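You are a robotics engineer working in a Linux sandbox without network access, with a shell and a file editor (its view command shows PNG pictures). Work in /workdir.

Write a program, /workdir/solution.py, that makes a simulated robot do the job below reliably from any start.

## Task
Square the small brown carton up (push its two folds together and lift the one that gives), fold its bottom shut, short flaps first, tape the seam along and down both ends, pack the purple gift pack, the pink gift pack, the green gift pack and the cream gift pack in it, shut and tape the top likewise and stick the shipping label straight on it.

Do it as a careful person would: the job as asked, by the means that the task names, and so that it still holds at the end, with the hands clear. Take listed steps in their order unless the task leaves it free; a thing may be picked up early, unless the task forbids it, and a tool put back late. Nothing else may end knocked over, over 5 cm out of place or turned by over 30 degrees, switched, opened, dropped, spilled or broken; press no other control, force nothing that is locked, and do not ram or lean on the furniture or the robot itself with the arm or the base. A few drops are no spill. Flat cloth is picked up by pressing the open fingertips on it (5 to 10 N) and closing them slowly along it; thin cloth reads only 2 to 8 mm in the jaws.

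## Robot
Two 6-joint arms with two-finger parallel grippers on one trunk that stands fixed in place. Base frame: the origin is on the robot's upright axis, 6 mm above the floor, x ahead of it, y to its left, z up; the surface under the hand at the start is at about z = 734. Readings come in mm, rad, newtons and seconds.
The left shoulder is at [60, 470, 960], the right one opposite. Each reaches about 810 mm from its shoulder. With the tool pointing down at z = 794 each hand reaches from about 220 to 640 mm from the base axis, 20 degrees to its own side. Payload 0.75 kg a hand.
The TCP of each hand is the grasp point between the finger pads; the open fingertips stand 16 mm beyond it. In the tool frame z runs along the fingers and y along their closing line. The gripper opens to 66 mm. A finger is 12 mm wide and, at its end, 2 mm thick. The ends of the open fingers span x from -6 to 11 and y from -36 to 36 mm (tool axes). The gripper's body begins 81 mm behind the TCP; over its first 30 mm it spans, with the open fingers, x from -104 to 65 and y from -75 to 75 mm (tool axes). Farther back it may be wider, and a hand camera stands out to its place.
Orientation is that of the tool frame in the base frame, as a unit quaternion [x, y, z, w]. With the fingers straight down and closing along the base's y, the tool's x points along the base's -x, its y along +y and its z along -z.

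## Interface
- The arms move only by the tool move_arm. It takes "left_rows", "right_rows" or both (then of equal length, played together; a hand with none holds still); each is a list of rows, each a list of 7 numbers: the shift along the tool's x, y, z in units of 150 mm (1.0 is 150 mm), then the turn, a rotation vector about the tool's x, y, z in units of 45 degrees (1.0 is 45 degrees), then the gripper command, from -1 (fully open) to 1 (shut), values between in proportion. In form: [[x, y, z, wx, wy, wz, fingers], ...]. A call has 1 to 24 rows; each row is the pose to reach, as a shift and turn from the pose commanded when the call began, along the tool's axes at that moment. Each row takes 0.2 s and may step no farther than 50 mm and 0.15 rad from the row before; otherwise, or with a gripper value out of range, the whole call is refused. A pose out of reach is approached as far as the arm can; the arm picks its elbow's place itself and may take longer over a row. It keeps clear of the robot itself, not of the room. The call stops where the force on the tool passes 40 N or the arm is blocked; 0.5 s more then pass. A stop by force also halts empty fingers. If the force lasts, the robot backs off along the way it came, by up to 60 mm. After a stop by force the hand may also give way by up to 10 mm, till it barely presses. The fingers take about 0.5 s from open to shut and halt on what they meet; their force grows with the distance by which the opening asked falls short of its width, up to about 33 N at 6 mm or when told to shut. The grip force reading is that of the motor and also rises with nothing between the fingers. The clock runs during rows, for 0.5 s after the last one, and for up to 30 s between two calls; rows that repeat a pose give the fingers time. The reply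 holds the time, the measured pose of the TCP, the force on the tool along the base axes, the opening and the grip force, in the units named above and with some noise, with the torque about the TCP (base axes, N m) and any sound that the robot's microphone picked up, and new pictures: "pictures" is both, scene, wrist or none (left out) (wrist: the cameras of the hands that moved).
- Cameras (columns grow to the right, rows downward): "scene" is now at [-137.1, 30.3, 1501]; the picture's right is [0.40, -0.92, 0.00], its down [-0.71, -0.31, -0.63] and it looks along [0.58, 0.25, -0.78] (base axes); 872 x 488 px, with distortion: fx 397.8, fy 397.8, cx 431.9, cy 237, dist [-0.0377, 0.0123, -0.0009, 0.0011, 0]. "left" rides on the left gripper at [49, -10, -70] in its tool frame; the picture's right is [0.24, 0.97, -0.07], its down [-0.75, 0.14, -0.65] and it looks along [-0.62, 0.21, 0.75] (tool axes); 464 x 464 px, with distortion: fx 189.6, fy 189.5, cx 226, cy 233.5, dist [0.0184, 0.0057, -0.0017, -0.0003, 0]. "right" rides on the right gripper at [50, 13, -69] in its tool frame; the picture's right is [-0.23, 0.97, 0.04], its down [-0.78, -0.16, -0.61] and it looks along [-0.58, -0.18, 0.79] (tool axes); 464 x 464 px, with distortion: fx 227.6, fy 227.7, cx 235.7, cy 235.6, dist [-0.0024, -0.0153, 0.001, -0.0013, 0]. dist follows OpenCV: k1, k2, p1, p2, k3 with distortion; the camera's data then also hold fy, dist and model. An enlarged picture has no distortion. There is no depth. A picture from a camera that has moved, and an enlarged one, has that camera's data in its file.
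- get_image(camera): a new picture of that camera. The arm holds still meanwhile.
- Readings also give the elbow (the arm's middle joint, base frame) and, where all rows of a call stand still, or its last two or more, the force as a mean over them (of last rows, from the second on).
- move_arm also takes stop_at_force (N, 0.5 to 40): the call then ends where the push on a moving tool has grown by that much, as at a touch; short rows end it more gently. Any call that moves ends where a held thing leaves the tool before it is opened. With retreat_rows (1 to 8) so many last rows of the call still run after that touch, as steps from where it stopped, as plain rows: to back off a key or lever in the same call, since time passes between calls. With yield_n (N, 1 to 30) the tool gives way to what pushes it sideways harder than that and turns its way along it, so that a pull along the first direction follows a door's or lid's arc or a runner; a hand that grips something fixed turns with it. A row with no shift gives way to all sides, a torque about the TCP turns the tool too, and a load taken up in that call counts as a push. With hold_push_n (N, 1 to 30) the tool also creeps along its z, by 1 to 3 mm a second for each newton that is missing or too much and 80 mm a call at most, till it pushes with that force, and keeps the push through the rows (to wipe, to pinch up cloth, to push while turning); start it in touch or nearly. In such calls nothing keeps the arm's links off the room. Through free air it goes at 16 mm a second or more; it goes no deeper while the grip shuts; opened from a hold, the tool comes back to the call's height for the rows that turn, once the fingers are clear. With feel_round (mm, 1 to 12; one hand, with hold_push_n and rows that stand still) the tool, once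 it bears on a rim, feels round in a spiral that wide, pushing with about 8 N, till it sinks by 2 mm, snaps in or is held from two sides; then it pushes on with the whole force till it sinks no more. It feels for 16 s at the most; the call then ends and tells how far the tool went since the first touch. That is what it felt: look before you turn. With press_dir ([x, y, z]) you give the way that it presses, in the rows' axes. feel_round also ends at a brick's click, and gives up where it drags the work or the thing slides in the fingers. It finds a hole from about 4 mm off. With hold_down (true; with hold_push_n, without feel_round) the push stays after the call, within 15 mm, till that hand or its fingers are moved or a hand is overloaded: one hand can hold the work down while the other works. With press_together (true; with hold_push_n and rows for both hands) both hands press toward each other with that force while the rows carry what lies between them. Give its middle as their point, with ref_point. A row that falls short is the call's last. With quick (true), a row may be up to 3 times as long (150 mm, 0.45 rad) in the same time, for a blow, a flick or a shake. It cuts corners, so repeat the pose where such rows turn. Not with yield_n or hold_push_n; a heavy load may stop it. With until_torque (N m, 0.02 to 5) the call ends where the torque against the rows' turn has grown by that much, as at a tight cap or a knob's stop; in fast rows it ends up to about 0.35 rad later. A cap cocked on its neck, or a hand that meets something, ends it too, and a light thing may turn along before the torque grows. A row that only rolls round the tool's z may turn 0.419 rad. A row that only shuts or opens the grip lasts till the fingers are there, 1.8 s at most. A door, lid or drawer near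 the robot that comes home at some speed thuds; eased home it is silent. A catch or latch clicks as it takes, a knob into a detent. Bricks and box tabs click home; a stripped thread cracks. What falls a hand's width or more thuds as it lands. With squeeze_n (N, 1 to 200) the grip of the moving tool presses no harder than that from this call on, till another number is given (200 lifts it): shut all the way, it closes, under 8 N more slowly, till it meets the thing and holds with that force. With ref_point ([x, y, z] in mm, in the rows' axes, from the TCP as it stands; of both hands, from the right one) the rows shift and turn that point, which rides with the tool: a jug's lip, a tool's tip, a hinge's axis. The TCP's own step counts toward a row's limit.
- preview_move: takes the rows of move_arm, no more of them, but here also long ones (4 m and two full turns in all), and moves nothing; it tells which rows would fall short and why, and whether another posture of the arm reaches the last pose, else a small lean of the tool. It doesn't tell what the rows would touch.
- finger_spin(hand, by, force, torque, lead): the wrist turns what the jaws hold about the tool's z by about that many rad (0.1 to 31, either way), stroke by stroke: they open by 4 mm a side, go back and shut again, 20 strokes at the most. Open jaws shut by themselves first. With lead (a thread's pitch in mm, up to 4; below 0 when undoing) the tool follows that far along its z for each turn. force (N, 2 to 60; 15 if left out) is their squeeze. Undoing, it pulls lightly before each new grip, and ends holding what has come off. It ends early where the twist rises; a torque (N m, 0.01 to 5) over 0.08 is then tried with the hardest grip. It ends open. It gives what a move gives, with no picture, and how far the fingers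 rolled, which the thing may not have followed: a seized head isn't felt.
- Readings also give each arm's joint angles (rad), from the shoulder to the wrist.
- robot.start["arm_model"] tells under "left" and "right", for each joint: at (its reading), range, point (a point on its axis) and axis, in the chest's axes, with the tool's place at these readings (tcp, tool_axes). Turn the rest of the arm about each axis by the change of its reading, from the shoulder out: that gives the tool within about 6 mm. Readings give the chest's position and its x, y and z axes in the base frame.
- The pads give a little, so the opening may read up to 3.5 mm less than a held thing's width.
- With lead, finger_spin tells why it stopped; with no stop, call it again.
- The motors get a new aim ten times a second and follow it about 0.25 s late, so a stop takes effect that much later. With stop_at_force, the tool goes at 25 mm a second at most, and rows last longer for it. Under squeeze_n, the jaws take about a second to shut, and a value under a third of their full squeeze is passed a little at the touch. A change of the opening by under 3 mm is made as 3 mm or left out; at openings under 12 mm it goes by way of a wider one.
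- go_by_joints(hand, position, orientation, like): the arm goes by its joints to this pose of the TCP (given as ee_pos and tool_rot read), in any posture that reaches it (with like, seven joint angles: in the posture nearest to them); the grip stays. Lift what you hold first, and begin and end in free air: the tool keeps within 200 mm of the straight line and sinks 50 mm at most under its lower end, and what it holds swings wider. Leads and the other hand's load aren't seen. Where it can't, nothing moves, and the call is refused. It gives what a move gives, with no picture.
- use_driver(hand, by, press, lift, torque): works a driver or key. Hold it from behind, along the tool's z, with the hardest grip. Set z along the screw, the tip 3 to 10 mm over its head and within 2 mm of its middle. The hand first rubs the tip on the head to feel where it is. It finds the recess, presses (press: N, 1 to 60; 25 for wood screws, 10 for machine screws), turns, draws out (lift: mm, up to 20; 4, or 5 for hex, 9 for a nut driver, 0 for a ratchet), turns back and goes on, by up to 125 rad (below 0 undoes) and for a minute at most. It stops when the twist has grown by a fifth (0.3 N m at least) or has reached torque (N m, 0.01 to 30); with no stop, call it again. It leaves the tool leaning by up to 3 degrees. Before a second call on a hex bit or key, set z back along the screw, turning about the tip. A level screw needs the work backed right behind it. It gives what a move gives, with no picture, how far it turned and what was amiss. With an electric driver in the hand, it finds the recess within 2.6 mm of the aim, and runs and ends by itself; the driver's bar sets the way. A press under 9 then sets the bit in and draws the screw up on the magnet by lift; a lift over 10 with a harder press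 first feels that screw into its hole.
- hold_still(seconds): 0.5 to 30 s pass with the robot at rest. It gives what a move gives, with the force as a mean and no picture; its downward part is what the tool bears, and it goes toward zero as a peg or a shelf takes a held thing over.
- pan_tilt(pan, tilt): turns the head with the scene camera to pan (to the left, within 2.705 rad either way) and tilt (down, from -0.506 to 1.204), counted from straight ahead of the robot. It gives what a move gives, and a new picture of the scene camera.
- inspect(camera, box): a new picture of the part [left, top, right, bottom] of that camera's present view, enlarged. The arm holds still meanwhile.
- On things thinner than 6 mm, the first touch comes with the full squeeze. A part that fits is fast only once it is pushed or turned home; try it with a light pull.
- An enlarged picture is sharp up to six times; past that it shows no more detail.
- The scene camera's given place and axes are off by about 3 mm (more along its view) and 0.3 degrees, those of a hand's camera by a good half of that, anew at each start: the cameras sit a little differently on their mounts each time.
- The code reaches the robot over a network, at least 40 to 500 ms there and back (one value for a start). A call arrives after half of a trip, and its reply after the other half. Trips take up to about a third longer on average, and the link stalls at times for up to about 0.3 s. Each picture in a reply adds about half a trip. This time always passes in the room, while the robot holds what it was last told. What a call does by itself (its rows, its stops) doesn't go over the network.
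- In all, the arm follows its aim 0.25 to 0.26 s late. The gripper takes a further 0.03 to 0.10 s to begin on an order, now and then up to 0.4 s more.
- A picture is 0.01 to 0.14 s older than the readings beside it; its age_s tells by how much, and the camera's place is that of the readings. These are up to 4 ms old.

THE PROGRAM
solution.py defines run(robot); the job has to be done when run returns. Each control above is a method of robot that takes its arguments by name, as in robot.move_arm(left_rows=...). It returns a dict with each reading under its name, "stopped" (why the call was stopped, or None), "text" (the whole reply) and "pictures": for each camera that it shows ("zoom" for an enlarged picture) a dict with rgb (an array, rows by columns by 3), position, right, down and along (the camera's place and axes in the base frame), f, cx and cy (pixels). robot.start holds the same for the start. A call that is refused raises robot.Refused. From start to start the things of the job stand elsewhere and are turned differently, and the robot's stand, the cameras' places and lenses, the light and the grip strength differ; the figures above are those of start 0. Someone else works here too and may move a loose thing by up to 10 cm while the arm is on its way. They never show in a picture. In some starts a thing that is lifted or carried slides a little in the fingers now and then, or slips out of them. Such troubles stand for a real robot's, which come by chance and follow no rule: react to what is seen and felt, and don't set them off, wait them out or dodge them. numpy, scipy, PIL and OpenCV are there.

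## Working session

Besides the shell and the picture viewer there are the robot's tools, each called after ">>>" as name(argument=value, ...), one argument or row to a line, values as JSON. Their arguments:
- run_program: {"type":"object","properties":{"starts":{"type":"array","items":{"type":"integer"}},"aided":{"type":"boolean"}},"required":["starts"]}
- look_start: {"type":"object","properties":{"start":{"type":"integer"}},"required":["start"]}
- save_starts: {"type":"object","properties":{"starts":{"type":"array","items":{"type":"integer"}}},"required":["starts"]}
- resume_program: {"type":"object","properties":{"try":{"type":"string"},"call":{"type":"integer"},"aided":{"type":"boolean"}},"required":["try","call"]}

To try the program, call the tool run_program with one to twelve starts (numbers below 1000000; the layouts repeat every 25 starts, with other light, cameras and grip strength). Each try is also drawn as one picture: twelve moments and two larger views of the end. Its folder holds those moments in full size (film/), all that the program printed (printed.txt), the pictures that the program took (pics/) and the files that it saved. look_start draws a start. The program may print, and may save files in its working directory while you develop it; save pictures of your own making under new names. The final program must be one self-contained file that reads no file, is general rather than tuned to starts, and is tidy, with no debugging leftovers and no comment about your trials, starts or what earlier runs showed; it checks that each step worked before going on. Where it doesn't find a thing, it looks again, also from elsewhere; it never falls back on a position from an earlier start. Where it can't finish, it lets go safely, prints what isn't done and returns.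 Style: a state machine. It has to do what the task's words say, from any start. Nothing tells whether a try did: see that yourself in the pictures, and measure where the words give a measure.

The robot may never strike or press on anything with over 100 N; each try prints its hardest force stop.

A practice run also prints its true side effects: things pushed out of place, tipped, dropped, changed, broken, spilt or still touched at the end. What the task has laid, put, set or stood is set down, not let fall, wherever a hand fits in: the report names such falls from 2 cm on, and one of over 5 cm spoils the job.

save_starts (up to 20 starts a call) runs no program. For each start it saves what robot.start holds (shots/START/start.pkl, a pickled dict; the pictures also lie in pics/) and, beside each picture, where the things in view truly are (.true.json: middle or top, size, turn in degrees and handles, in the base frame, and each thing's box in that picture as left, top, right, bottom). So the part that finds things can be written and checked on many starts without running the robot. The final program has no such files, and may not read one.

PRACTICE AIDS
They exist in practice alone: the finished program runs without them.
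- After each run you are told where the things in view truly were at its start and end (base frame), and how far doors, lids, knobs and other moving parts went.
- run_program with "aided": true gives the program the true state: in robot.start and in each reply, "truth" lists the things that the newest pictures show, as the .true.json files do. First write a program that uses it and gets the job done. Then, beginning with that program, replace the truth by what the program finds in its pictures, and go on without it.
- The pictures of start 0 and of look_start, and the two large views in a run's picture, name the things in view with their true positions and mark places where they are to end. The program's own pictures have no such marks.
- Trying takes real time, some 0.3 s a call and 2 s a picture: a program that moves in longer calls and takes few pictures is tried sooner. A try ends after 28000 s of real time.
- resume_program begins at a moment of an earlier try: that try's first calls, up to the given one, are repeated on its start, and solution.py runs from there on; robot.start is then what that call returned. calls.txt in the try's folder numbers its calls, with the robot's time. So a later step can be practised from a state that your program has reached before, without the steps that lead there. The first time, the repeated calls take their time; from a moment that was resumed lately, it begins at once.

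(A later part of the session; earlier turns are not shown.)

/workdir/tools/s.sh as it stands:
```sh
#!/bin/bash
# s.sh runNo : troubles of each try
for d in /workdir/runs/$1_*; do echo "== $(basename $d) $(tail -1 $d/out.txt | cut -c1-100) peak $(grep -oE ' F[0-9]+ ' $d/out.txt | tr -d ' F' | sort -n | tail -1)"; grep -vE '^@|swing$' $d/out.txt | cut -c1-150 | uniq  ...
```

>>> run_program(
  starts=[32,27,25,26,34,35,36],
  aided=true,
)

```text
start 32: the program ran to its end; ended at 950 s after 438 calls; force stops 0; side effects: none; picture: runs/115_start32/film.png
truly, at the start (base frame, mm): small brown carton middle [364.0, 170.0, 742.0], turned -86.0 degrees; purple gift pack middle [247.0, 386.0, 759.0], turned -74.0 degrees; small brown carton inside top [319.0, 167.0, 829.0], turned -86.0 degrees; pink gift pack middle [539.0, 482.0, 759.0], turned 85.0 degrees; green gift pack middle [560.0, 296.0, 759.0], turned -101.0 degrees; cream gift pack middle [409.0, 393.0, 759.0], turned -30.0 degrees; shipping label middle [624.0, -118.0, 816.0], turned -86.0 degrees; small brown carton back bottom flap middle [282.0, -6.0, 752.0], turned to 0.0 degrees (shut 90.0, open 0.0); small brown carton back wall middle [375.0, 0.0, 752.0], turned to 178.0 degrees (shut 90.0, open 0.0); small brown carton front bottom flap middle [270.0, 163.0, 742.0], turned to 0.0 degrees (shut 90.0, open 0.0); small brown carton back top flap middle [469.0, 7.0, 752.0], turned to 0.0 degrees (shut 90.0, open 0.0); small brown carton left bottom flap middle [272.0, 198.0, 749.0], turned to 0.0 degrees (shut 90.0, open 0.0); small brown carton left wall middle [361.0, 205.0, 749.0], turned to 2.0 degrees (shut 90.0, open 0.0); small brown carton front top flap middle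 [457.0, 176.0, 742.0], turned to 0.0 degrees (shut 90.0, open 0.0); small brown carton left top flap middle [451.0, 211.0, 749.0], turned to 0.0 degrees (shut 90.0, open 0.0); pink ribbon reel middle [642.0, 483.0, 751.0], turned -82.0 degrees
truly, at the end (base frame, mm): small brown carton middle [297.0, -44.0, 877.0], turned -8.0 degrees; purple gift pack middle [247.0, 386.0, 759.0], turned -74.0 degrees; small brown carton inside top [309.0, 42.0, 921.0], turned -8.0 degrees; pink gift pack middle [539.0, 482.0, 759.0], turned 85.0 degrees; green gift pack middle [560.0, 296.0, 759.0], turned -101.0 degrees; cream gift pack middle [409.0, 393.0, 759.0], turned -30.0 degrees; shipping label middle [624.0, -118.0, 816.0], turned -86.0 degrees; red tape gun middle [438.0, -278.0, 769.0], turned 28.0 degrees; small brown carton back wall middle [327.0, 127.0, 877.0], turned to 92.1 degrees (shut 90.0, open 0.0); white liner pad middle [516.0, -587.0, 753.0], turned -80.0 degrees; small brown carton back bottom flap middle [321.0, 84.0, 927.0], turned to 90.3 degrees (shut 90.0, open 0.0)
truly, parts that move: small brown carton back bottom flap turns from 90 (shut) to 0 (open) degrees: 0 at the start, 0 to 90.3 on the way, 90.3 at the end; small brown carton back wall turns from 90 (shut) to 0 (open) degrees: 178 at the start, 47.2 to 178 on the way, 92.1 at the end; small brown carton front bottom flap turns from 90 (shut) to 0 (open) degrees: 0 at the start, -0.3 to 90.4 on the way, 90.2 at the end; small brown carton back top flap turns from 90 (shut) to 0 (open) degrees: 0 at the start, -1 to 1.9 on the way, 1.9 at the end; small brown carton left bottom flap turns from 90 (shut) to 0 (open) degrees: 0 at the start, -0.4 to 163.6 on the way, 92.7 at the end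; small brown carton left wall turns from 90 (shut) to 0 (open) degrees: 2 at the start, 2 to 132.8 on the way, 87.9 at the end; small brown carton front top flap turns from 90 (shut) to 0 (open) degrees: 0 at the start, -0.8 to 3.5 on the way, -0.8 at the end; small brown carton left top flap turns from 90 (shut) to 0 (open) degrees: 0 at the start, 0 to 0 on the way, 0 at the end

start 27: the program ran to its end; ended at 1253 s after 634 calls; force stops 1, the hardest at 41 N; side effects: none; picture: runs/115_start27/film.png
truly, at the start (base frame, mm): small brown carton middle [434.0, 166.0, 733.0], turned -103.0 degrees; purple gift pack middle [564.0, 496.0, 749.0], turned -74.0 degrees; small brown carton inside top [391.0, 176.0, 819.0], turned -103.0 degrees; pink gift pack middle [241.0, 331.0, 749.0], turned 102.0 degrees; green gift pack middle [319.0, 455.0, 749.0], turned 98.0 degrees; cream gift pack middle [480.0, 399.0, 749.0], turned 46.0 degrees; shipping label middle [634.0, -121.0, 806.0], turned -81.0 degrees; small brown carton back bottom flap middle [306.0, 21.0, 743.0], turned to 0.0 degrees (shut 90.0, open 0.0); small brown carton back wall middle [397.0, 0.0, 743.0], turned to 178.0 degrees (shut 90.0, open 0.0); small brown carton front bottom flap middle [343.0, 186.0, 733.0], turned to 0.0 degrees (shut 90.0, open 0.0); small brown carton back top flap middle [489.0, -20.0, 743.0], turned to 0.0 degrees (shut 90.0, open 0.0); small brown carton left bottom flap middle [354.0, 220.0, 740.0], turned to 0.0 degrees (shut 90.0, open 0.0); small brown carton left wall middle [442.0, 200.0, 740.0], turned to 2.0 degrees (shut 90.0, open 0.0); small brown carton front top flap middle [526.0, 146.0, 733.0], turned to 0.0 degrees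 (shut 90.0, open 0.0); small brown carton left top flap middle [530.0, 181.0, 740.0], turned to 0.0 degrees (shut 90.0, open 0.0); red tape gun middle [402.0, -305.0, 760.0], turned 57.0 degrees
truly, at the end (base frame, mm): small brown carton middle [293.0, -64.0, 867.0], turned -15.0 degrees; purple gift pack middle [564.0, 496.0, 749.0], turned -74.0 degrees; small brown carton inside top [315.0, 20.0, 912.0], turned -15.0 degrees; pink gift pack middle [241.0, 331.0, 749.0], turned 102.0 degrees; green gift pack middle [319.0, 455.0, 749.0], turned 98.0 degrees; cream gift pack middle [480.0, 399.0, 749.0], turned 46.0 degrees; shipping label middle [634.0, -121.0, 806.0], turned -81.0 degrees; red tape gun middle [405.0, -299.0, 760.0], turned 58.0 degrees; white liner pad middle [500.0, -565.0, 744.0], turned -82.0 degrees; small brown carton back wall middle [341.0, 103.0, 867.0], turned to 91.5 degrees (shut 90.0, open 0.0); small brown carton back bottom flap middle [330.0, 61.0, 918.0], turned to 90.3 degrees (shut 90.0, open 0.0)
truly, parts that move: small brown carton back bottom flap turns from 90 (shut) to 0 (open) degrees: 0 at the start, 0 to 90.3 on the way, 90.3 at the end; small brown carton back wall turns from 90 (shut) to 0 (open) degrees: 178 at the start, 45.9 to 178 on the way, 91.5 at the end; small brown carton front bottom flap turns from 90 (shut) to 0 (open) degrees: 0 at the start, -0.3 to 90.4 on the way, 90.3 at the end; small brown carton back top flap turns from 90 (shut) to 0 (open) degrees: 0 at the start, -1.2 to 0.6 on the way, 0.5 at the end; small brown carton left bottom flap turns from 90 (shut) to 0 (open) degrees: 0 at the start, -0.9 to 163.5 on the way, 92.3 at the end; small brown carton left wall turns from 90 (shut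) to 0 (open) degrees: 2 at the start, 2 to 134.1 on the way, 88.5 at the end; small brown carton front top flap turns from 90 (shut) to 0 (open) degrees: 0 at the start, 0 to 3.9 on the way, 0.2 at the end; small brown carton left top flap turns from 90 (shut) to 0 (open) degrees: 0 at the start, 0 to 0.3 on the way, 0.1 at the end

start 25: the program ran to its end; ended at 780 s after 383 calls; force stops 0; side effects: none; picture: runs/115_start25/film.png
truly, at the start (base frame, mm): small brown carton middle [398.0, 157.0, 735.0], turned -92.0 degrees; purple gift pack middle [483.0, 373.0, 751.0], turned -100.0 degrees; small brown carton inside top [354.0, 158.0, 822.0], turned -92.0 degrees; pink gift pack middle [607.0, 362.0, 751.0], turned -56.0 degrees; green gift pack middle [389.0, 376.0, 751.0], turned 70.0 degrees; cream gift pack middle [292.0, 419.0, 751.0], turned 89.0 degrees; shipping label middle [625.0, -158.0, 809.0], turned -92.0 degrees; small brown carton back bottom flap middle [297.0, -9.0, 745.0], turned to 0.0 degrees (shut 90.0, open 0.0); small brown carton back wall middle [391.0, -13.0, 745.0], turned to 178.0 degrees (shut 90.0, open 0.0); small brown carton front bottom flap middle [305.0, 161.0, 735.0], turned to 0.0 degrees (shut 90.0, open 0.0); small brown carton left bottom flap middle [310.0, 195.0, 742.0], turned to 0.0 degrees (shut 90.0, open 0.0); small brown carton left wall middle [400.0, 192.0, 742.0], turned to 2.0 degrees (shut 90.0, open 0.0); small brown carton back top flap middle [485.0, -17.0, 745.0], turned to 0.0 degrees (shut 90.0, open 0.0); small brown carton front top flap middle [492.0, 153.0, 735.0], turned to 0.0 degrees (shut 90.0, open 0.0); small brown carton left top flap middle [490.0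, 188.0, 742.0], turned to 0.0 degrees (shut 90.0, open 0.0); red tape gun middle [396.0, -294.0, 763.0], turned 60.0 degrees
truly, at the end (base frame, mm): small brown carton middle [303.0, -24.0, 870.0], turned -13.0 degrees; purple gift pack middle [483.0, 373.0, 751.0], turned -100.0 degrees; small brown carton inside top [323.0, 61.0, 915.0], turned -13.0 degrees; pink gift pack middle [607.0, 362.0, 751.0], turned -56.0 degrees; green gift pack middle [389.0, 376.0, 751.0], turned 70.0 degrees; cream gift pack middle [292.0, 419.0, 751.0], turned 89.0 degrees; shipping label middle [625.0, -158.0, 809.0], turned -92.0 degrees; small brown carton back bottom flap middle [341.0, 110.0, 947.0], turned to 53.4 degrees (shut 90.0, open 0.0); small brown carton back wall middle [348.0, 144.0, 870.0], turned to 92.3 degrees (shut 90.0, open 0.0); red tape gun middle [403.0, -284.0, 763.0], turned 60.0 degrees; white liner pad middle [466.0, -612.0, 748.0], turned -86.0 degrees; small brown carton left bottom flap middle [249.0, 76.0, 916.0], turned to 91.0 degrees (shut 90.0, open 0.0); small brown carton left wall middle [207.0, 87.0, 870.0], turned to 87.7 degrees (shut 90.0, open 0.0)
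truly, parts that move: small brown carton back bottom flap turns from 90 (shut) to 0 (open) degrees: 0 at the start, -0.3 to 90.3 on the way, 53.4 at the end; small brown carton back wall turns from 90 (shut) to 0 (open) degrees: 178 at the start, 45.1 to 178 on the way, 92.3 at the end; small brown carton front bottom flap turns from 90 (shut) to 0 (open) degrees: 0 at the start, 0 to 90.3 on the way, 44.5 at the end; small brown carton left bottom flap turns from 90 (shut) to 0 (open) degrees: 0 at the start, -1.4 to 163.2 on the way, 91 at the end; small brown carton left wall turns from 90 (shut) to 0 (open) degrees: 2 at the start, 2 to 134.9 on the way, 87.7 at the end; small brown carton back top flap turns from 90 (shut) to 0 (open) degrees: 0 at the start, -1.1 to 1.7 on the way, 1.7 at the end; small brown carton front top flap turns from 90 (shut) to 0 (open) degrees: 0 at the start, -0.4 to 2.2 on the way, 0.4 at the end; small brown carton left top flap turns from 90 (shut) to 0 (open) degrees: 0 at the start, 0 to 0.1 on the way, 0.1 at the end

start 26: the program ran to its end; ended at 955 s after 467 calls; force stops 2, the hardest at 40 N; side effects: none; picture: runs/115_start26/film.png
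truly, at the start (base frame, mm): small brown carton middle [378.0, 60.0, 737.0], turned -99.0 degrees; purple gift pack middle [364.0, 347.0, 752.0], turned -127.0 degrees; small brown carton inside top [334.0, 67.0, 824.0], turned -99.0 degrees; pink gift pack middle [479.0, 327.0, 752.0], turned -82.0 degrees; green gift pack middle [597.0, 325.0, 752.0], turned -115.0 degrees; cream gift pack middle [710.0, 328.0, 752.0], turned -96.0 degrees; shipping label middle [672.0, -264.0, 811.0], turned -93.0 degrees; small brown carton back wall middle [352.0, -108.0, 747.0], turned to 178.0 degrees (shut 90.0, open 0.0); small brown carton back bottom flap middle [260.0, -94.0, 747.0], turned to 0.0 degrees (shut 90.0, open 0.0); small brown carton left wall middle [383.0, 95.0, 744.0], turned to 2.0 degrees (shut 90.0, open 0.0); small brown carton back top flap middle [445.0, -122.0, 747.0], turned to 0.0 degrees (shut 90.0, open 0.0); small brown carton front bottom flap middle [285.0, 74.0, 737.0], turned to 0.0 degrees (shut 90.0, open 0.0); small brown carton left bottom flap middle [294.0, 108.0, 744.0], turned to 0.0 degrees (shut 90.0, open 0.0); small brown carton front top flap middle [471.0, 46.0, 737.0], turned to 0.0 degrees (shut 90.0, open 0.0); small brown carton left top flap middle [472.0, 81.0, 744.0], turned to 0.0 degrees (shut 90.0, open 0.0)
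truly, at the end (base frame, mm): small brown carton middle [327.0, -38.0, 872.0], turned -12.0 degrees; purple gift pack middle [364.0, 347.0, 752.0], turned -127.0 degrees; small brown carton inside top [345.0, 47.0, 917.0], turned -12.0 degrees; pink gift pack middle [479.0, 327.0, 752.0], turned -82.0 degrees; green gift pack middle [597.0, 325.0, 752.0], turned -115.0 degrees; cream gift pack middle [710.0, 328.0, 752.0], turned -96.0 degrees; shipping label middle [672.0, -264.0, 811.0], turned -93.0 degrees; red tape gun middle [456.0, -439.0, 765.0], turned 3.0 degrees; small brown carton back wall middle [368.0, 131.0, 872.0], turned to 91.4 degrees (shut 90.0, open 0.0); small brown carton back bottom flap middle [358.0, 89.0, 922.0], turned to 90.3 degrees (shut 90.0, open 0.0); small brown carton left bottom flap middle [270.0, 62.0, 917.0], turned to 92.7 degrees (shut 90.0, open 0.0)
truly, parts that move: small brown carton back wall turns from 90 (shut) to 0 (open) degrees: 178 at the start, 45.4 to 178 on the way, 91.4 at the end; small brown carton back bottom flap turns from 90 (shut) to 0 (open) degrees: 0 at the start, 0 to 90.3 on the way, 90.3 at the end; small brown carton left wall turns from 90 (shut) to 0 (open) degrees: 2 at the start, 2 to 134.6 on the way, 88.6 at the end; small brown carton back top flap turns from 90 (shut) to 0 (open) degrees: 0 at the start, -0.5 to 0.5 on the way, 0.2 at the end; small brown carton front bottom flap turns from 90 (shut) to 0 (open) degrees: 0 at the start, 0 to 90.4 on the way, 90.1 at the end; small brown carton left bottom flap turns from 90 (shut) to 0 (open) degrees: 0 at the start, -1.1 to 164.5 on the way, 92.7 at the end; small brown carton front top flap turns from 90 (shut) to 0 (open) degrees: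 0 at the start, -1.5 to 2.6 on the way, -1.4 at the end; small brown carton left top flap turns from 90 (shut) to 0 (open) degrees: 0 at the start, 0 to 0.1 on the way, 0.1 at the end

start 34: the program ran to its end; ended at 869 s after 405 calls; force stops 0; side effects: order carton left top is still touched; order carton front bottom is still touched; picture: runs/115_start34/film.png
truly, at the start (base frame, mm): small brown carton middle [338.0, 129.0, 751.0], turned -91.0 degrees; purple gift pack middle [581.0, 420.0, 769.0], turned -73.0 degrees; small brown carton inside top [294.0, 130.0, 838.0], turned -91.0 degrees; pink gift pack middle [377.0, 424.0, 769.0], turned -78.0 degrees; green gift pack middle [467.0, 422.0, 769.0], turned -95.0 degrees; cream gift pack middle [271.0, 407.0, 769.0], turned 70.0 degrees; shipping label middle [648.0, -127.0, 825.0], turned -83.0 degrees; small brown carton back wall middle [335.0, -41.0, 761.0], turned to 178.0 degrees (shut 90.0, open 0.0); small brown carton back bottom flap middle [241.0, -39.0, 761.0], turned to 0.0 degrees (shut 90.0, open 0.0); small brown carton front bottom flap middle [244.0, 131.0, 751.0], turned to 0.0 degrees (shut 90.0, open 0.0); small brown carton left bottom flap middle [249.0, 166.0, 758.0], turned to 0.0 degrees (shut 90.0, open 0.0); small brown carton left wall middle [339.0, 164.0, 758.0], turned to 2.0 degrees (shut 90.0, open 0.0); small brown carton back top flap middle [429.0, -43.0, 761.0], turned to 0.0 degrees (shut 90.0, open 0.0); small brown carton front top flap middle [432.0, 127.0, 751.0], turned to 0.0 degrees (shut 90.0, open 0.0); small brown carton left top flap middle [429.0, 162.0, 758.0], turned to 0.0 degrees (shut 90.0, open 0.0); red tape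 gun middle [435.0, -340.0, 779.0], turned 10.0 degrees
truly, at the end (base frame, mm): small brown carton middle [293.0, -62.0, 886.0], turned -12.0 degrees; purple gift pack middle [581.0, 420.0, 769.0], turned -73.0 degrees; small brown carton inside top [312.0, 23.0, 931.0], turned -12.0 degrees; pink gift pack middle [377.0, 424.0, 769.0], turned -78.0 degrees; green gift pack middle [467.0, 422.0, 769.0], turned -95.0 degrees; cream gift pack middle [271.0, 407.0, 769.0], turned 70.0 degrees; shipping label middle [648.0, -127.0, 825.0], turned -83.0 degrees; small brown carton right bottom flap middle [391.0, 6.0, 933.0], turned to 90.0 degrees (shut 90.0, open 0.0); small brown carton front bottom flap middle [303.0, -20.0, 937.0], turned to 90.1 degrees (shut 90.0, open 0.0); small brown carton right wall middle [433.0, -4.0, 886.0], turned to 88.8 degrees (shut 90.0, open 0.0); small brown carton back bottom flap middle [325.0, 65.0, 937.0], turned to 89.3 degrees (shut 90.0, open 0.0); small brown carton back wall middle [334.0, 107.0, 886.0], turned to 91.2 degrees (shut 90.0, open 0.0); small brown carton left bottom flap middle [237.0, 38.0, 931.0], turned to 93.1 degrees (shut 90.0, open 0.0); small brown carton front top flap middle [294.0, -62.0, 792.0], turned to 0.8 degrees (shut 90.0, open 0.0); small brown carton back top flap middle [334.0, 107.0, 792.0], turned to 0.3 degrees (shut 90.0, open 0.0); small brown carton left wall middle [195.0, 49.0, 886.0], turned to 88.8 degrees (shut 90.0, open 0.0)
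truly, parts that move: small brown carton back wall turns from 90 (shut) to 0 (open) degrees: 178 at the start, 46.1 to 178 on the way, 91.2 at the end; small brown carton back bottom flap turns from 90 (shut) to 0 (open) degrees: 0 at the start, 0 to 90.1 on the way, 89.3 at the end; small brown carton front bottom flap turns from 90 (shut) to 0 (open) degrees: 0 at the start, 0 to 90.4 on the way, 90.1 at the end; small brown carton left bottom flap turns from 90 (shut) to 0 (open) degrees: 0 at the start, -2.4 to 163 on the way, 93.1 at the end; small brown carton left wall turns from 90 (shut) to 0 (open) degrees: 2 at the start, 2 to 133.9 on the way, 88.8 at the end; small brown carton back top flap turns from 90 (shut) to 0 (open) degrees: 0 at the start, -1.3 to 0.5 on the way, 0.3 at the end; small brown carton front top flap turns from 90 (shut) to 0 (open) degrees: 0 at the start, 0 to 3.1 on the way, 0.8 at the end; small brown carton left top flap turns from 90 (shut) to 0 (open) degrees: 0 at the start, 0 to 0.1 on the way, 0.1 at the end

start 35: the program ran to its end; ended at 882 s after 441 calls; force stops 0; side effects: none; picture: runs/115_start35/film.png
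truly, at the start (base frame, mm): small brown carton middle [459.0, 102.0, 746.0], turned -90.0 degrees; purple gift pack middle [666.0, 204.0, 762.0], turned -91.0 degrees; small brown carton inside top [415.0, 101.0, 833.0], turned -90.0 degrees; pink gift pack middle [570.0, 388.0, 762.0], turned -126.0 degrees; green gift pack middle [426.0, 408.0, 762.0], turned -95.0 degrees; cream gift pack middle [287.0, 374.0, 762.0], turned -97.0 degrees; shipping label middle [648.0, -204.0, 819.0], turned -91.0 degrees; small brown carton back bottom flap middle [367.0, -69.0, 756.0], turned to 0.0 degrees (shut 90.0, open 0.0); small brown carton front bottom flap middle [366.0, 101.0, 746.0], turned to 0.0 degrees (shut 90.0, open 0.0); small brown carton back wall middle [461.0, -68.0, 756.0], turned to 178.0 degrees (shut 90.0, open 0.0); small brown carton left bottom flap middle [369.0, 136.0, 753.0], turned to 0.0 degrees (shut 90.0, open 0.0); small brown carton left wall middle [459.0, 137.0, 753.0], turned to 2.0 degrees (shut 90.0, open 0.0); small brown carton back top flap middle [555.0, -67.0, 756.0], turned to 0.0 degrees (shut 90.0, open 0.0); small brown carton front top flap middle [553.0, 102.0, 746.0], turned to 0.0 degrees (shut 90.0, open 0.0); small brown carton left top flap middle [549.0, 137.0, 753.0], turned to 0.0 degrees (shut 90.0, open 0.0); red tape gun middle [430.0, -260.0, 773.0], turned -1.0 degrees
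truly, at the end (base frame, mm): small brown carton middle [328.0, -90.0, 881.0], turned -23.0 degrees; purple gift pack middle [666.0, 204.0, 762.0], turned -91.0 degrees; small brown carton inside top [362.0, -10.0, 925.0], turned -23.0 degrees; pink gift pack middle [570.0, 388.0, 762.0], turned -126.0 degrees; green gift pack middle [426.0, 408.0, 762.0], turned -95.0 degrees; cream gift pack middle [287.0, 374.0, 762.0], turned -97.0 degrees; shipping label middle [648.0, -204.0, 819.0], turned -91.0 degrees; red tape gun middle [441.0, -263.0, 773.0], turned -2.0 degrees; white liner pad middle [475.0, -635.0, 758.0], turned -88.0 degrees
truly, parts that move: small brown carton back bottom flap turns from 90 (shut) to 0 (open) degrees: 0 at the start, 0 to 90.4 on the way, 90.3 at the end; small brown carton front bottom flap turns from 90 (shut) to 0 (open) degrees: 0 at the start, -0.4 to 90.4 on the way, 90.2 at the end; small brown carton back wall turns from 90 (shut) to 0 (open) degrees: 178 at the start, 45.6 to 178 on the way, 90.5 at the end; small brown carton left bottom flap turns from 90 (shut) to 0 (open) degrees: 0 at the start, -0.8 to 164.1 on the way, 91.8 at the end; small brown carton left wall turns from 90 (shut) to 0 (open) degrees: 2 at the start, 2 to 134.4 on the way, 89.5 at the end; small brown carton back top flap turns from 90 (shut) to 0 (open) degrees: 0 at the start, -1.2 to 1 on the way, 0.9 at the end; small brown carton front top flap turns from 90 (shut) to 0 (open) degrees: 0 at the start, -0.1 to 3 on the way, 0 at the end; small brown carton left top flap turns from 90 (shut) to 0 (open) degrees: 0 at the start, 0 to 0.1 on the way, 0.1 at the end

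start 36: the program ran to its end; ended at 1256 s after 595 calls; force stops 1, the hardest at 44 N; side effects: order carton left top is still touched; order carton front bottom is still touched; picture: runs/115_start36/film.png
truly, at the start (base frame, mm): small brown carton middle [387.0, 170.0, 746.0], turned -61.0 degrees; purple gift pack middle [467.0, 467.0, 763.0], turned 86.0 degrees; small brown carton inside top [347.0, 149.0, 833.0], turned -61.0 degrees; pink gift pack middle [399.0, 444.0, 763.0], turned -90.0 degrees; green gift pack middle [555.0, 512.0, 763.0], turned -95.0 degrees; cream gift pack middle [280.0, 416.0, 763.0], turned -89.0 degrees; shipping label middle [622.0, -161.0, 820.0], turned -95.0 degrees; small brown carton back bottom flap middle [386.0, -24.0, 756.0], turned to 0.0 degrees (shut 90.0, open 0.0); small brown carton front bottom flap middle [304.0, 125.0, 746.0], turned to 0.0 degrees (shut 90.0, open 0.0); small brown carton left bottom flap middle [291.0, 158.0, 753.0], turned to 0.0 degrees (shut 90.0, open 0.0); small brown carton back wall middle [468.0, 21.0, 756.0], turned to 178.0 degrees (shut 90.0, open 0.0); small brown carton left wall middle [370.0, 201.0, 753.0], turned to 2.0 degrees (shut 90.0, open 0.0); small brown carton back top flap middle [550.0, 66.0, 756.0], turned to 0.0 degrees (shut 90.0, open 0.0); small brown carton front top flap middle [469.0, 215.0, 746.0], turned to 0.0 degrees (shut 90.0, open 0.0); small brown carton left top flap middle [449.0, 244.0, 753.0], turned to 0.0 degrees (shut 90.0, open 0.0); red tape gun middle [392.0, -271.0, 774.0], turned -13.0 degrees
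truly, at the end (base frame, mm): small brown carton middle [295.0, -60.0, 881.0], turned -9.0 degrees; purple gift pack middle [467.0, 467.0, 763.0], turned 86.0 degrees; small brown carton inside top [308.0, 26.0, 926.0], turned -9.0 degrees; pink gift pack middle [399.0, 444.0, 763.0], turned -90.0 degrees; green gift pack middle [555.0, 512.0, 763.0], turned -95.0 degrees; cream gift pack middle [280.0, 416.0, 763.0], turned -89.0 degrees; shipping label middle [622.0, -161.0, 820.0], turned -95.0 degrees; small brown carton front bottom flap middle [301.0, -17.0, 932.0], turned to 90.3 degrees (shut 90.0, open 0.0); small brown carton back bottom flap middle [319.0, 68.0, 932.0], turned to 90.1 degrees (shut 90.0, open 0.0); small brown carton left bottom flap middle [232.0, 36.0, 927.0], turned to 91.5 degrees (shut 90.0, open 0.0); small brown carton right bottom flap middle [388.0, 15.0, 927.0], turned to 90.6 degrees (shut 90.0, open 0.0); small brown carton back wall middle [325.0, 111.0, 881.0], turned to 91.5 degrees (shut 90.0, open 0.0); small brown carton left wall middle [189.0, 44.0, 881.0], turned to 88.5 degrees (shut 90.0, open 0.0); small brown carton right wall middle [430.0, 7.0, 881.0], turned to 88.5 degrees (shut 90.0, open 0.0); small brown carton front top flap middle [295.0, -60.0, 787.0], turned to 0.1 degrees (shut 90.0, open 0.0); small brown carton left top flap middle [190.0, 44.0, 791.0], turned to 0.7 degrees (shut 90.0, open 0.0)
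truly, parts that move: small brown carton back bottom flap turns from 90 (shut) to 0 (open) degrees: 0 at the start, 0 to 90.3 on the way, 90.1 at the end; small brown carton front bottom flap turns from 90 (shut) to 0 (open) degrees: 0 at the start, 0 to 90.3 on the way, 90.3 at the end; small brown carton left bottom flap turns from 90 (shut) to 0 (open) degrees: 0 at the start, -0.9 to 163.5 on the way, 91.5 at the end; small brown carton back wall turns from 90 (shut) to 0 (open) degrees: 178 at the start, 46.6 to 178 on the way, 91.5 at the end; small brown carton left wall turns from 90 (shut) to 0 (open) degrees: 2 at the start, 2 to 133.4 on the way, 88.5 at the end; small brown carton back top flap turns from 90 (shut) to 0 (open) degrees: 0 at the start, -1.6 to 0.5 on the way, 0.2 at the end; small brown carton front top flap turns from 90 (shut) to 0 (open) degrees: 0 at the start, 0 to 3.5 on the way, 0.1 at the end; small brown carton left top flap turns from 90 (shut) to 0 (open) degrees: 0 at the start, 0 to 0.7 on the way, 0.7 at the end
```

```bash
cd /workdir && tools/s.sh 115 10; for d in runs/115_*; do echo $d; grep -E 'take_gun|check_tape' $d/out.txt | grep '^@' | cut -c1-190 | head -6; done
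```

```text
== 115_start25 @383 END ['shut and tape its bottom'] peak 32
      1    #230 L542 !! stopped in row 12 (right hand): the arm was blocked
      1 lay_tape: stopped in row 12 (right hand): the arm was blocked
      4 lay_tape: the tape did not take
== 115_start26 @467 END ['pack the purple gift pack'] peak 26
      1 check_tape: tape covers 44% of the seam, 0% and 100% of the ends
      1 check_tape: tape covers 53% of the seam, 0% and 100% of the ends
      1    #357 L542 !! right hand out of reach: row 23 (row 23: the arm can't take that pose from this posture; short by 7.0 mm and 0.017 rad)
      1 lay_tape: right hand out of reach, approached as far as the arm can: row 23 (row 23: the arm can't take that pose from this posture
      1    #436 L651 !! stopped in row 5 (right hand): the force on the tool passed its limit at 40 N 
      1 flip_carton: stopped in row 5 (right hand): the force on the tool passed its limit at 40 N (the readings are from after the stop)
      1 check_flipped: the carton does not look as it should
      1    #457 L651 !! stopped in row 5 (right hand): the force on the tool passed its limit at 40 N 
      1 flip_carton: stopped in row 5 (right hand): the force on the tool passed its limit at 40 N (the readings are from after the stop)
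      1 check_flipped: the carton does not look as it should
== 115_start27 @634 END ['pack the purple gift pack'] peak 35
      1    #130 L258 !! stopped in row 4 (right hand): the force on the tool passed its limit at 41 N 
      1 open_carton: stopped in row 4 (right hand): the force on the tool passed its limit at 41 N (the readings are from after the stop)
      1 check_opened: the carton has not opened
      4 check_tape: tape covers 78% of the seam, 100% and 100% of the ends
      1    #626 L649 !! right hand out of reach: row 1 (row 1: the arm would meet the robot's body; short by 7.0 mm and 0.0 rad)
      1 flip_carton: right hand out of reach, approached as far as the arm can: row 1 (row 1: the arm would meet the robot's body
== 115_start32 @438 END ['shut and tape its bottom'] peak 34
      1 check_tape: tape covers 58% of the seam, 67% and 100% of the ends
      1    #285 L542 !! right hand out of reach: row 24 (row 24: the arm can't take that pose from this posture; short by 6.0 mm and 0.017 rad)
      1 lay_tape: right hand out of reach, approached as far as the arm can: row 24 (row 24: the arm can't take that pose from this posture
      4 lay_tape: the tape did not take
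== 115_start34 @405 END ['shut and tape its bottom'] peak 26
      1 check_tape: tape covers 49% of the seam, 67% and 100% of the ends
      1 take_gun: the tape gun sits askew in the hand
      1    #266 L586 !! stopped in row 1 (right hand): the held thing left the tool
      1 letting go: stopped in row 1 (right hand): the held thing left the tool
      4 lay_tape: the tape did not take
== 115_start35 @441 END ['pack the purple gift pack'] peak 24
      1 check_tape: tape covers 53% of the seam, 0% and 100% of the ends
      1 check_tape: tape covers 100% of the seam, 0% and 100% of the ends
      1    #416 L649 !! right hand out of reach: row 2 (row 2: the arm would meet the robot's body; short by 3.0 mm and 0.0 rad)
      1 flip_carton: right hand out of reach, approached as far as the arm can: row 2 (row 2: the arm would meet the robot's body
      1 spread_flaps: the carton does not look as it should
      1 spread_flaps: the left hand does not reach there
      2 spread_flaps: the carton does not look as it should
== 115_start36 @595 END ['shut and tape its bottom'] peak 25
      1    #91 L102 !! stopped in row 7 (right hand): the force on the tool passed its limit at 44 N 
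      1 place_carton: stopped in row 7 (right hand): the force on the tool passed its limit at 44 N (the readings are from after the stop)
      1 check_tape: tape covers 67% of the seam, 67% and 100% of the ends
      1    #340 L542 !! right hand out of reach: row 1 (row 1: the arm can't take that pose from this posture; short by 7.0 mm and 0.0 rad)
      1 lay_tape: right hand out of reach, approached as far as the arm can: row 1 (row 1: the arm can't take that pose from this posture
      2 check_tape: tape covers 69% of the seam, 67% and 100% of the ends
      1 check_tape: tape covers 96% of the seam, 67% and 100% of the ends
      1 lay_tape: the tape did not take
runs/115_start25
@202 take_gun F17 1s #203C0.69 #205g0.77 #206S0.85 #210S0.91[5,-1,1] #216H0.87[-1,0,-1][1,2,0]rollerErr[9,4,1] #217B5,0.71
@242 take_gun F10 3s #243C0.20 ERR [102,-53,1] yaw-9.4 th-0.7 [-1,1,45,1] #244C0.66 ERR [5,-3,1] yaw0.5 th1.0 [-1,1,42,-1] #246g0.76 #247S0.85 #251S0.92[5,-1,1] #257H0.87[-1,0,0][0,1,-1]roll
@277 take_gun F10 1s #278C0.70 ERR [6,-3,1] yaw0.5 th0.8 [-2,1,42,0] #280g0.77 #281S0.87 #285S0.92[5,0,1] #292H0.85[1,1,0][0,2,0]rollerErr[11,3,2] #293B5,0.68
@312 take_gun F11 1s #313C0.70 ERR [7,-3,1] yaw-0.3 th0.8 [-2,1,41,0] #315g0.77 #316S0.85 #320S0.92[6,0,1] #327H0.85[0,0,0][1,2,0]rollerErr[8,2,2] #328B6,0.66
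@347 take_gun F11 1s #348C0.69 ERR [8,-3,1] yaw-0.2 th0.9 [-2,1,41,0] #350g0.78 #351S0.88 #355S0.91[5,0,1] #361H0.87[-1,0,0][0,2,0]rollerErr[8,5,2] #362B6,0.67
runs/115_start26
@179 take_gun F17 1s #180C0.66 #182g0.75 #183S0.81 #187S0.93[-4,-6,1] #194H0.87[-1,0,-3][1,3,-1]rollerErr[4,-1,-1] #195B1,1.02
@231 check_tape F11 1s #232C0.68 #232C0.71[90,91,88,91] #233C0.71 #233T..====>...................... #234C0.69 #234T...... #238T=#
@251 take_gun F17 1s #252C0.66 #254g0.74 #255S0.80 #259S0.89[-4,-7,1] #265H0.87[-2,0,-3][1,3,-1]rollerErr[4,-3,0] #266B1,1.01
@302 check_tape F11 3s #303C0.20 ERR [71,-22,1] yaw-3.5 th-2.1 [-3,0,0,-2] #303C0.15[90,91,9,50] ERR [76,-67,1] yaw-14.4 th2.9 [-3,0,0,-40] #304C0.33 ERR [57,-17,1] yaw0.8 th-0.8 [-3,0,0,0] 
@323 take_gun F18 1s #324C0.70 #326g0.74 #327S0.79 #331S0.91[-4,-7,1] #337H0.89[-2,0,-2][1,4,0]rollerErr[3,2,-1] #338B3,0.69
@369 take_gun F20 1s #370C0.69 #372g0.75 #373S0.81 #377S0.91[-4,-6,1] #383H0.89[-3,0,-3][1,3,-1]rollerErr[3,-1,-2] #384B3,0.71
runs/115_start27
@274 take_gun F17 1s #275C0.64 #277g0.77 #278S0.83 #282S0.88[3,2,-1] #289H0.84[-1,0,0][0,4,-1]rollerErr[7,4,0] #290B1,0.82
@325 check_tape F12 1s #326C0.64 #326C0.55[90,91,28,62] ERR [2,3,0] yaw-0.1 th1.7 [0,0,-62,0] #327C0.65 #327T..........======= #328C0.66 #328T=# #332T=#
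@345 take_gun F16 1s #346C0.62 #348g0.77 #349S0.83 #353S0.86[3,3,-1] #359H0.86[-1,0,-1][1,4,-1]rollerErr[7,2,0] #360B1,0.86
@396 check_tape F12 3s #397C0.30 ERR [57,-17,0] yaw2.0 th0.4 [0,0,0,1] #397C0.19[89,90,48,52] ERR [86,-41,0] yaw1.3 th1.2 [0,0,0,-39] #398C0.33 ERR [53,-16,0] yaw3.5 th-3.4 [0,0,0,3] #399C0.
@417 take_gun F17 1s #418C0.62 #420g0.77 #421S0.83 #425S0.88[3,2,-1] #432H0.84[0,0,1][1,5,-1]rollerErr[8,6,0] #433B2,0.55
@466 check_tape F6 1s #467C0.66 #467C0.26[91,90,46,52] #468C0.65 #468T.........<======= #469C0.72 #469T=# #473T=#
runs/115_start32
@178 take_gun F17 1s #179C0.65 #181g0.79 #182S0.82 #186S0.87[-1,-4,1] #193H0.85[1,0,0][0,2,-1]rollerErr[1,-5,0] #194B-5,0.81
@228 check_tape F11 1s #229C0.62 #229C0.61[90,90,88,91] #230C0.63 #230T..................<=====# #231C0.64 #231T..#### #235T=#
@248 take_gun F15 1s #249C0.62 #251g0.78 #252S0.81 #256S0.90[-2,-4,1] #263H0.84[0,0,-1][0,2,-1]rollerErr[0,-6,0] #264B-5,0.81
@296 take_gun F16 3s #297C0.21 ERR [70,-53,1] yaw-16.8 th-0.5 [-2,-1,-3,0] #298C0.64 #300g0.79 #301S0.83 #305S0.90[-1,-4,1] #312H0.82[3,0,1][1,3,-1]rollerErr[0,-6,-1] #313B-6,0.56
@332 take_gun F16 1s #333C0.65 #335g0.78 #336S0.82 #340S0.90[-2,-4,1] #346H0.85[-1,-1,-1][0,2,-1]rollerErr[0,-5,-1] #347B-4,0.60
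@366 take_gun F17 1s #367C0.69 #369g0.77 #370S0.81 #374S0.88[-1,-4,1] #381H0.88[1,-1,-1][0,2,-1]rollerErr[0,-7,-1] #382B-6,0.59
runs/115_start34
@178 take_gun F17 1s #179C0.68 #181g0.79 #182S0.80 #186S0.89[4,4,0] #193H0.84[1,0,-2][1,4,-1]rollerErr[4,3,1] #194B-3,0.92
@229 check_tape F11 1s #230C0.66 #230C0.65[90,90,87,90] #231C0.67 #231T......................<====## #232C0.66 #232T..#### #236T=#
@249 take_gun F15 2s #250C0.64 #252g0.78 #253S0.79 #257S0.90[4,4,0] #264H0.80[-2,-1,-3][1,12,0]rollerErr[9,10,2]
@270 take_gun F9 1s #271C0.66 #273g0.81 #274S0.88 #278S0.70[2,5,0] #285H0.87[3,0,-6][1,0,-2]rollerErr[-1,-3,-1] #286B-9,0.91
@304 take_gun F9 3s #305C0.38 ERR [53,-13,0] yaw1.7 th0.3 [-4,0,-3,0] #306C0.58 #308g0.79 #309S0.80 #313S0.89[3,4,0] #319H0.89[-1,0,-5][1,2,-1]rollerErr[3,4,1] #320B-4,0.83
@338 take_gun F10 1s #339C0.67 #341g0.79 #342S0.80 #346S0.90[4,4,0] #353H0.84[0,0,-3][1,3,-1]rollerErr[3,4,0] #354B-4,0.69
runs/115_start35
@205 take_gun F17 1s #206C0.70 #208g0.78 #209S0.82 #213S0.86[5,2,2] #220H0.82[-1,0,0][1,4,0]rollerErr[7,4,3] #221B2,0.77
@257 check_tape F11 1s #258C0.73 #258C0.51[88,89,91,25] #259C0.74 #259T====##>....................## #260C0.73 #260T...... #264T=#
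@277 take_gun F18 1s #278C0.69 #280g0.79 #281S0.85 #285S0.83[5,0,2] #292H0.82[0,0,-1][1,3,0]rollerErr[9,6,2] #293B2,0.73
@329 check_tape F13 1s #330C0.73 #330C0.31[90,90,47,51] ERR [-3,-12,1] yaw1.0 th1.8 [0,0,0,0] #331C0.74 #331T========= #332C0.77 #332T...... #336T=#
@349 take_gun F16 1s #350C0.72 #352g0.77 #353S0.86 #357S0.86[4,0,2] #364H0.84[1,0,-1][1,4,0]rollerErr[7,5,2] #365B3,0.70
@398 check_tape F11 1s #399C0.74 #399C0.35[91,91,47,50] ERR [-18,-3,1] yaw-0.2 th2.1 [0,0,0,0] #400C0.74 #400T========= #401C0.75 #401T=# #405T=#
runs/115_start36
@231 take_gun F17 1s #232C0.73 #234g0.79 #235S0.85 #239S0.90[5,3,0] #245H0.90[-1,0,-3][1,2,-1]rollerErr[7,3,0] #246B3,0.96
@282 check_tape F10 1s #283C0.68 #283C0.53[91,89,28,26] ERR [3,3,-1] yaw0.2 th0.5 [0,0,-62,0] #284C0.67 #284T..............<====== #285C0.69 #285T..#### #289T=#
@302 take_gun F16 1s #303C0.65 #305g0.80 #306S0.85 #310S0.90[4,2,0] #317H0.87[-1,-1,-3][1,1,-1]rollerErr[7,5,0] #318B2,0.98
@351 take_gun F17 3s #352C0.31 ERR [61,-15,-1] yaw-1.4 th0.2 [-1,0,-3,1] #353C0.60 #355g0.79 #356S0.85 #360S0.90[4,2,0] #366H0.89[-1,0,-2][1,2,-1]rollerErr[6,5,1] #367B3,0.84
@403 check_tape F12 1s #404C0.70 #404C0.30[89,89,43,54] ERR [-10,1,-1] yaw2.9 th0.3 [0,0,0,-36] #405C0.68 #405T..............======# #406C0.71 #406T..<### #410T=#
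@423 take_gun F18 1s #424C0.65 #426g0.80 #427S0.85 #431S0.92[4,2,0] #438H0.87[-2,-1,-3][1,2,-1]rollerErr[6,4,0] #439B2,0.83
```

```bash
cd /workdir && cat tools/tp.py; cat dev/x1.py; diff <(sed -n '/def gun_hand/,/def lay_gun_down/p' old/src_106/g_job.py) <(sed -n '/def gun_hand/,/def lay_gun_down/p' src/g_job.py) | grep '^<'
```

```text
"""roller track in the seam's frame while taping"""
import sys; sys.path.insert(0,'/workdir/dev')
from d import *
for R in sorted(sum((glob.glob(f'/workdir/runs/{r}*') for r in sys.argv[2:]),[])):
    S=states(R.split('/')[-1]); ks=sorted(S); L=re.split(r'\n(?=#)',open(R+'/full.txt').read()); C={int(l.split()[0][1:]):l for l in L}
    for a,b in zip(ks,ks[1:]):
        try: j=pickle.loads(S[a])
        except AttributeError: continue
        if j.state.__name__!='lay_tape' or a+1 not in C: continue
        o=[f's{j.right.squeeze:.0f}']; j.gun_width=j.right.width
        for n in range(a+1,b+1):
            m=re.search(r' r p\S+ F(\S+) w(\S+) s\S+ q(\S+)',C[n]); p=re.search(r' r p(\S+)',C[n])
            if not m: o.append('|') if o[-1]!='|' else 0; continue
            P=Pose(eval(p[1]),j.right.forward(np.radians(eval(m[3]))).R); r=j.bench.carton.seam.inverse()@P@j.gun_grip.inverse()@Gun.ROLLER
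            o.append(f"{r[0]:.0f},{r[2]:.0f}"+(f"w{float(m[2])-j.gun_width:.1f}" if float(m[2])-j.gun_width>.25 else '')+'r'*C[n].count('rip')+'S'*C[n].count('snap'))
        s=' '.join(o).split('|'); print(R.split('/')[-1],a,s[int(sys.argv[1])] if len(s)>1 else s[0])
from d import *
def spy(job,names=('move',),fitit=True):
    """picture and truth after each move"""
    import h
    for name in names:
        f=getattr(Rig,name); f=getattr(f,'inner',f)
        def g(rig,*a,f=f,**k):
            r=f(rig,*a,**k); c=job.bench.carton; v=job.eyes.close(c.blocks()); tap=rig.robot
            if 'small brown carton' in tap.new:
                t=truecarton(tap.new,c); L=[x.lineno for x in traceback.extract_stack() if x.filename.endswith('g_job.py')][-1:]
                print(f'  #{tap.n} L{L} true',cstr(t),'walls' if any(n.endswith('wall') and 'brown' in n for n in tap.new) else '',*[f"{x.side[0]}{I(x.pose.p)}F{I(x.force)} h{heading(x.pose.R[:,0]):.0f}" for x in rig.arms])
            return r
        g.inner=f; setattr(Rig,name,g)
def split(job):
    f=Rig.move
    def g(rig,ways,**k):
        n=max(len(w) if isinstance(w,list) else 1 for w in ways.values())
        if n==1: return f(rig,ways,**k)
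        for i in range(0,n,1 if n<8 else 2): f(rig,{a:w[i:i+(1 if n<8 else 2)] for a,w in ways.items()},**{**k,'onward':i>0 or k.get('onward',False)})
    Rig.move=g
def f(job): spy(job); split(job); job.most=sum(job.failures.values())
def g(job): spy(job); job.most=sum(job.failures.values())
def gunspy(job):
    f=Job.roll; f=getattr(f,'inner',f)
    def roll(j,*steps,**k):
        r=f(j,*steps,**k); j.eyes.close(j.bench.carton.blocks(),150); T=j.rig.robot.new; c=j.bench.carton
        mine=j.right.pose@j.gun_grip.inverse()
        def d(seam,G,off): g=seam.inverse()@G; return f"{I(g@(Gun.ROLLER+off))} sl{math.degrees(math.atan2(-g.R[2,0],g.R[0,0])):.0f} ax{I(np.degrees(np.arcsin(g.R[[0,2],2])))}"
        t=truecarton(T,c) if 'small brown carton' in T else c
        print(f'  #{j.rig.robot.n} {I(steps[-1])} me',d(c.seam,mine,(0,0,0)),'true',d(t.seam,truegun(T['red tape gun'],mine),(37,10,0)) if 'red tape gun' in T else '',f'w{j.right.width:.1f} F{I(c.seam.R.T@j.right.force)}','r'*r.count('rip')+'S'*r.count('snap'),'c',I(c.seam.inverse()@t.seam.p)); return r
    roll.inner=f; Job.roll=roll
def t(job): job.right.read(job.rig.robot.start); print("grip",job.right.squeeze,job.right.width); gunspy(job); job.most=sum(job.failures.values()); job.let_go=int
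def t2(job):
    t(job)
    job.gun_sag=0
    job.roll((162, -60, 6, 88), (160, 0, -34, 90), (158, 0, -60, 91), mm=12, onward=False)
    for x,sl in ((112,91),(100,91),(92,91),(84,91)):
        job.roll((x,0,-57,sl))
        r=job.roll((x,0,-30,sl))
        if 'rip' in r: break
        job.roll((150,0,-30,sl),(150,0,-57,sl),mm=10)
    job.state=None
def t3(job):
    t(job); rig,left,carton=job.rig,job.left,job.bench.carton
    print('grip',rig.robot.start['right_finger_force'])
    job.gun_sag=0
    job.roll((162, -60, 6, 88), (160, 0, -34, 88), (158, 0, -58, 86), mm=12, onward=False)
    job.gun_sag = job.roller_height(job.right.goal) - job.roller_height(job.right.pose)
    job.roll((124,0,-57,85,0),(120,0,-55,85,15))
    job.gun_sag = job.roller_height(job.right.goal) - job.roller_height(job.right.pose); print(job.gun_sag)
    for s in ((120,0,-8,85,15),(120,0,2,72,12),(118,0,-2,52,10),(108,0,-8,45,8),(43,0,-8,45,8)): job.roll(s)
    aside = carton.poke(90, 36, 0, 65)
    rig.move({left: [left.pose.shifted(15 * Z), aside.shifted(15 * Z), aside.shifted(-3 * Z)]}, mm=8)
    rig.press(left, 20)
    for s in ((0,0,-8,45,8),(-40,0,-8,45,8),(-112,0,-8,38,6),(-135,0,-9,34,0),(-150,0,-8,32,0),(-126,0,-10,34,0),(-122,0,-10,38,-18),(-122,0,-35,38,-18),(-122,0,-58,38,-18),(-124,0,-60,46,-16),(-126,0,-60,54,-14),(-126,0,-60,60,-12)): job.roll(s)
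    job.roll((-160, 0, -45, 45), (-178, 0, 10, 45), mm=6)
    job.roll((-185, -30, 45, 60), (-100, -200, 60, 75), mm=12)
    job.state=job.put_gun_back
def t4(job):
    t(job); f=Job.gun_hand; Job.gun_hand=lambda j,x,y,*a: f(j,x,y-(110-x)*0.17*(-125<x<110 and y>-50),*a)
    g=Job.roll
    def roll(j,*st,**k):
        if st[-1][0]==-100 and st[-1][1]>-50: return ''.join(g(j,(x,-6,-9,45,8)) for x in (20,-10,-40,-70,-100))
        return g(j,*st,**k)
    Job.roll=roll
<     def gun_hand(self, x, y, z, slope):
<         """The hand with the gun's roller at a place in the seam's frame, and the handle at a slope."""
<         return self.bench.carton.seam @ Pose.placing(Gun.ROLLER, (x, y, z), aim(-Y, x=X * cos(slope) - Z * sin(slope))) @ self.gun_grip
<     def roller_height(self, hand):
<         return (self.bench.carton.seam.inverse() @ hand @ self.gun_grip.inverse() @ Gun.ROLLER)[2]
<     def press_roller(self, pried, steps):
<         """Go through the steps till the gun's handle pries the jaws open by so many mm; gives the last one."""
<         for step in steps:
<             self.gun_sag = self.roller_height(self.right.goal) - self.roller_height(self.right.pose)
<             self.roll(step)
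<             if self.right.width >= self.gun_width + pried:
<                 break
<         return step
<         """Roll the tape up the far end, along the seam and down the near end, and tip the gun to cut it."""
<         rig, left, carton = self.rig, self.left, self.bench.carton
<         self.again, self.gun_sag = self.take_gun, 0.0
<         for pried in (0.35, 1.0):
<             self.roll((162, -60, 6, 88), (160, 0, -34, 90), (158, 0, -60, 91), mm=12, onward=False)
<             far = self.press_roller(pried, [(x, 0, -57, 91) for x in range(112, 91, -4)])[0]
<             if "rip" in self.roll((far, 0, -10, 90)):
<             self.roll((165, 0, -14, 88), (165, -60, 30, 88), mm=12)
<         self.roll((106, 0, 6, 82), (104, 0, -2, 60), (98, 0, -14, 45))
<         self.gun_sag += np.clip(self.roller_height(self.right.pose) - 5, -10, 0)
<         self.roll((94, 0, -15, 45), (43, 0, -15, 45))
<         aside = carton.poke(90, 36, 0, 65)
<         self.roll((-40, 0, -15, 45), (-112, 0, -15, 38), (-135, 0, -11, 33), (-150, 0, -8, 29))
<         near = self.press_roller(1.3, [(-126, 0, -15, 29), (-116, 0, -9, 29), *[(x, 0, -4, 29) for x in range(-111, -95, 4)]])[0]
<         self.roll((near, 0, -40, 29))
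<         for slope in (38, 44, 50, 56):
<             if "snap" in self.roll((near - 6, 0, -45, slope)):
<         self.roll((-160, 0, -45, 45), (-178, 0, 10, 45), mm=6)
```

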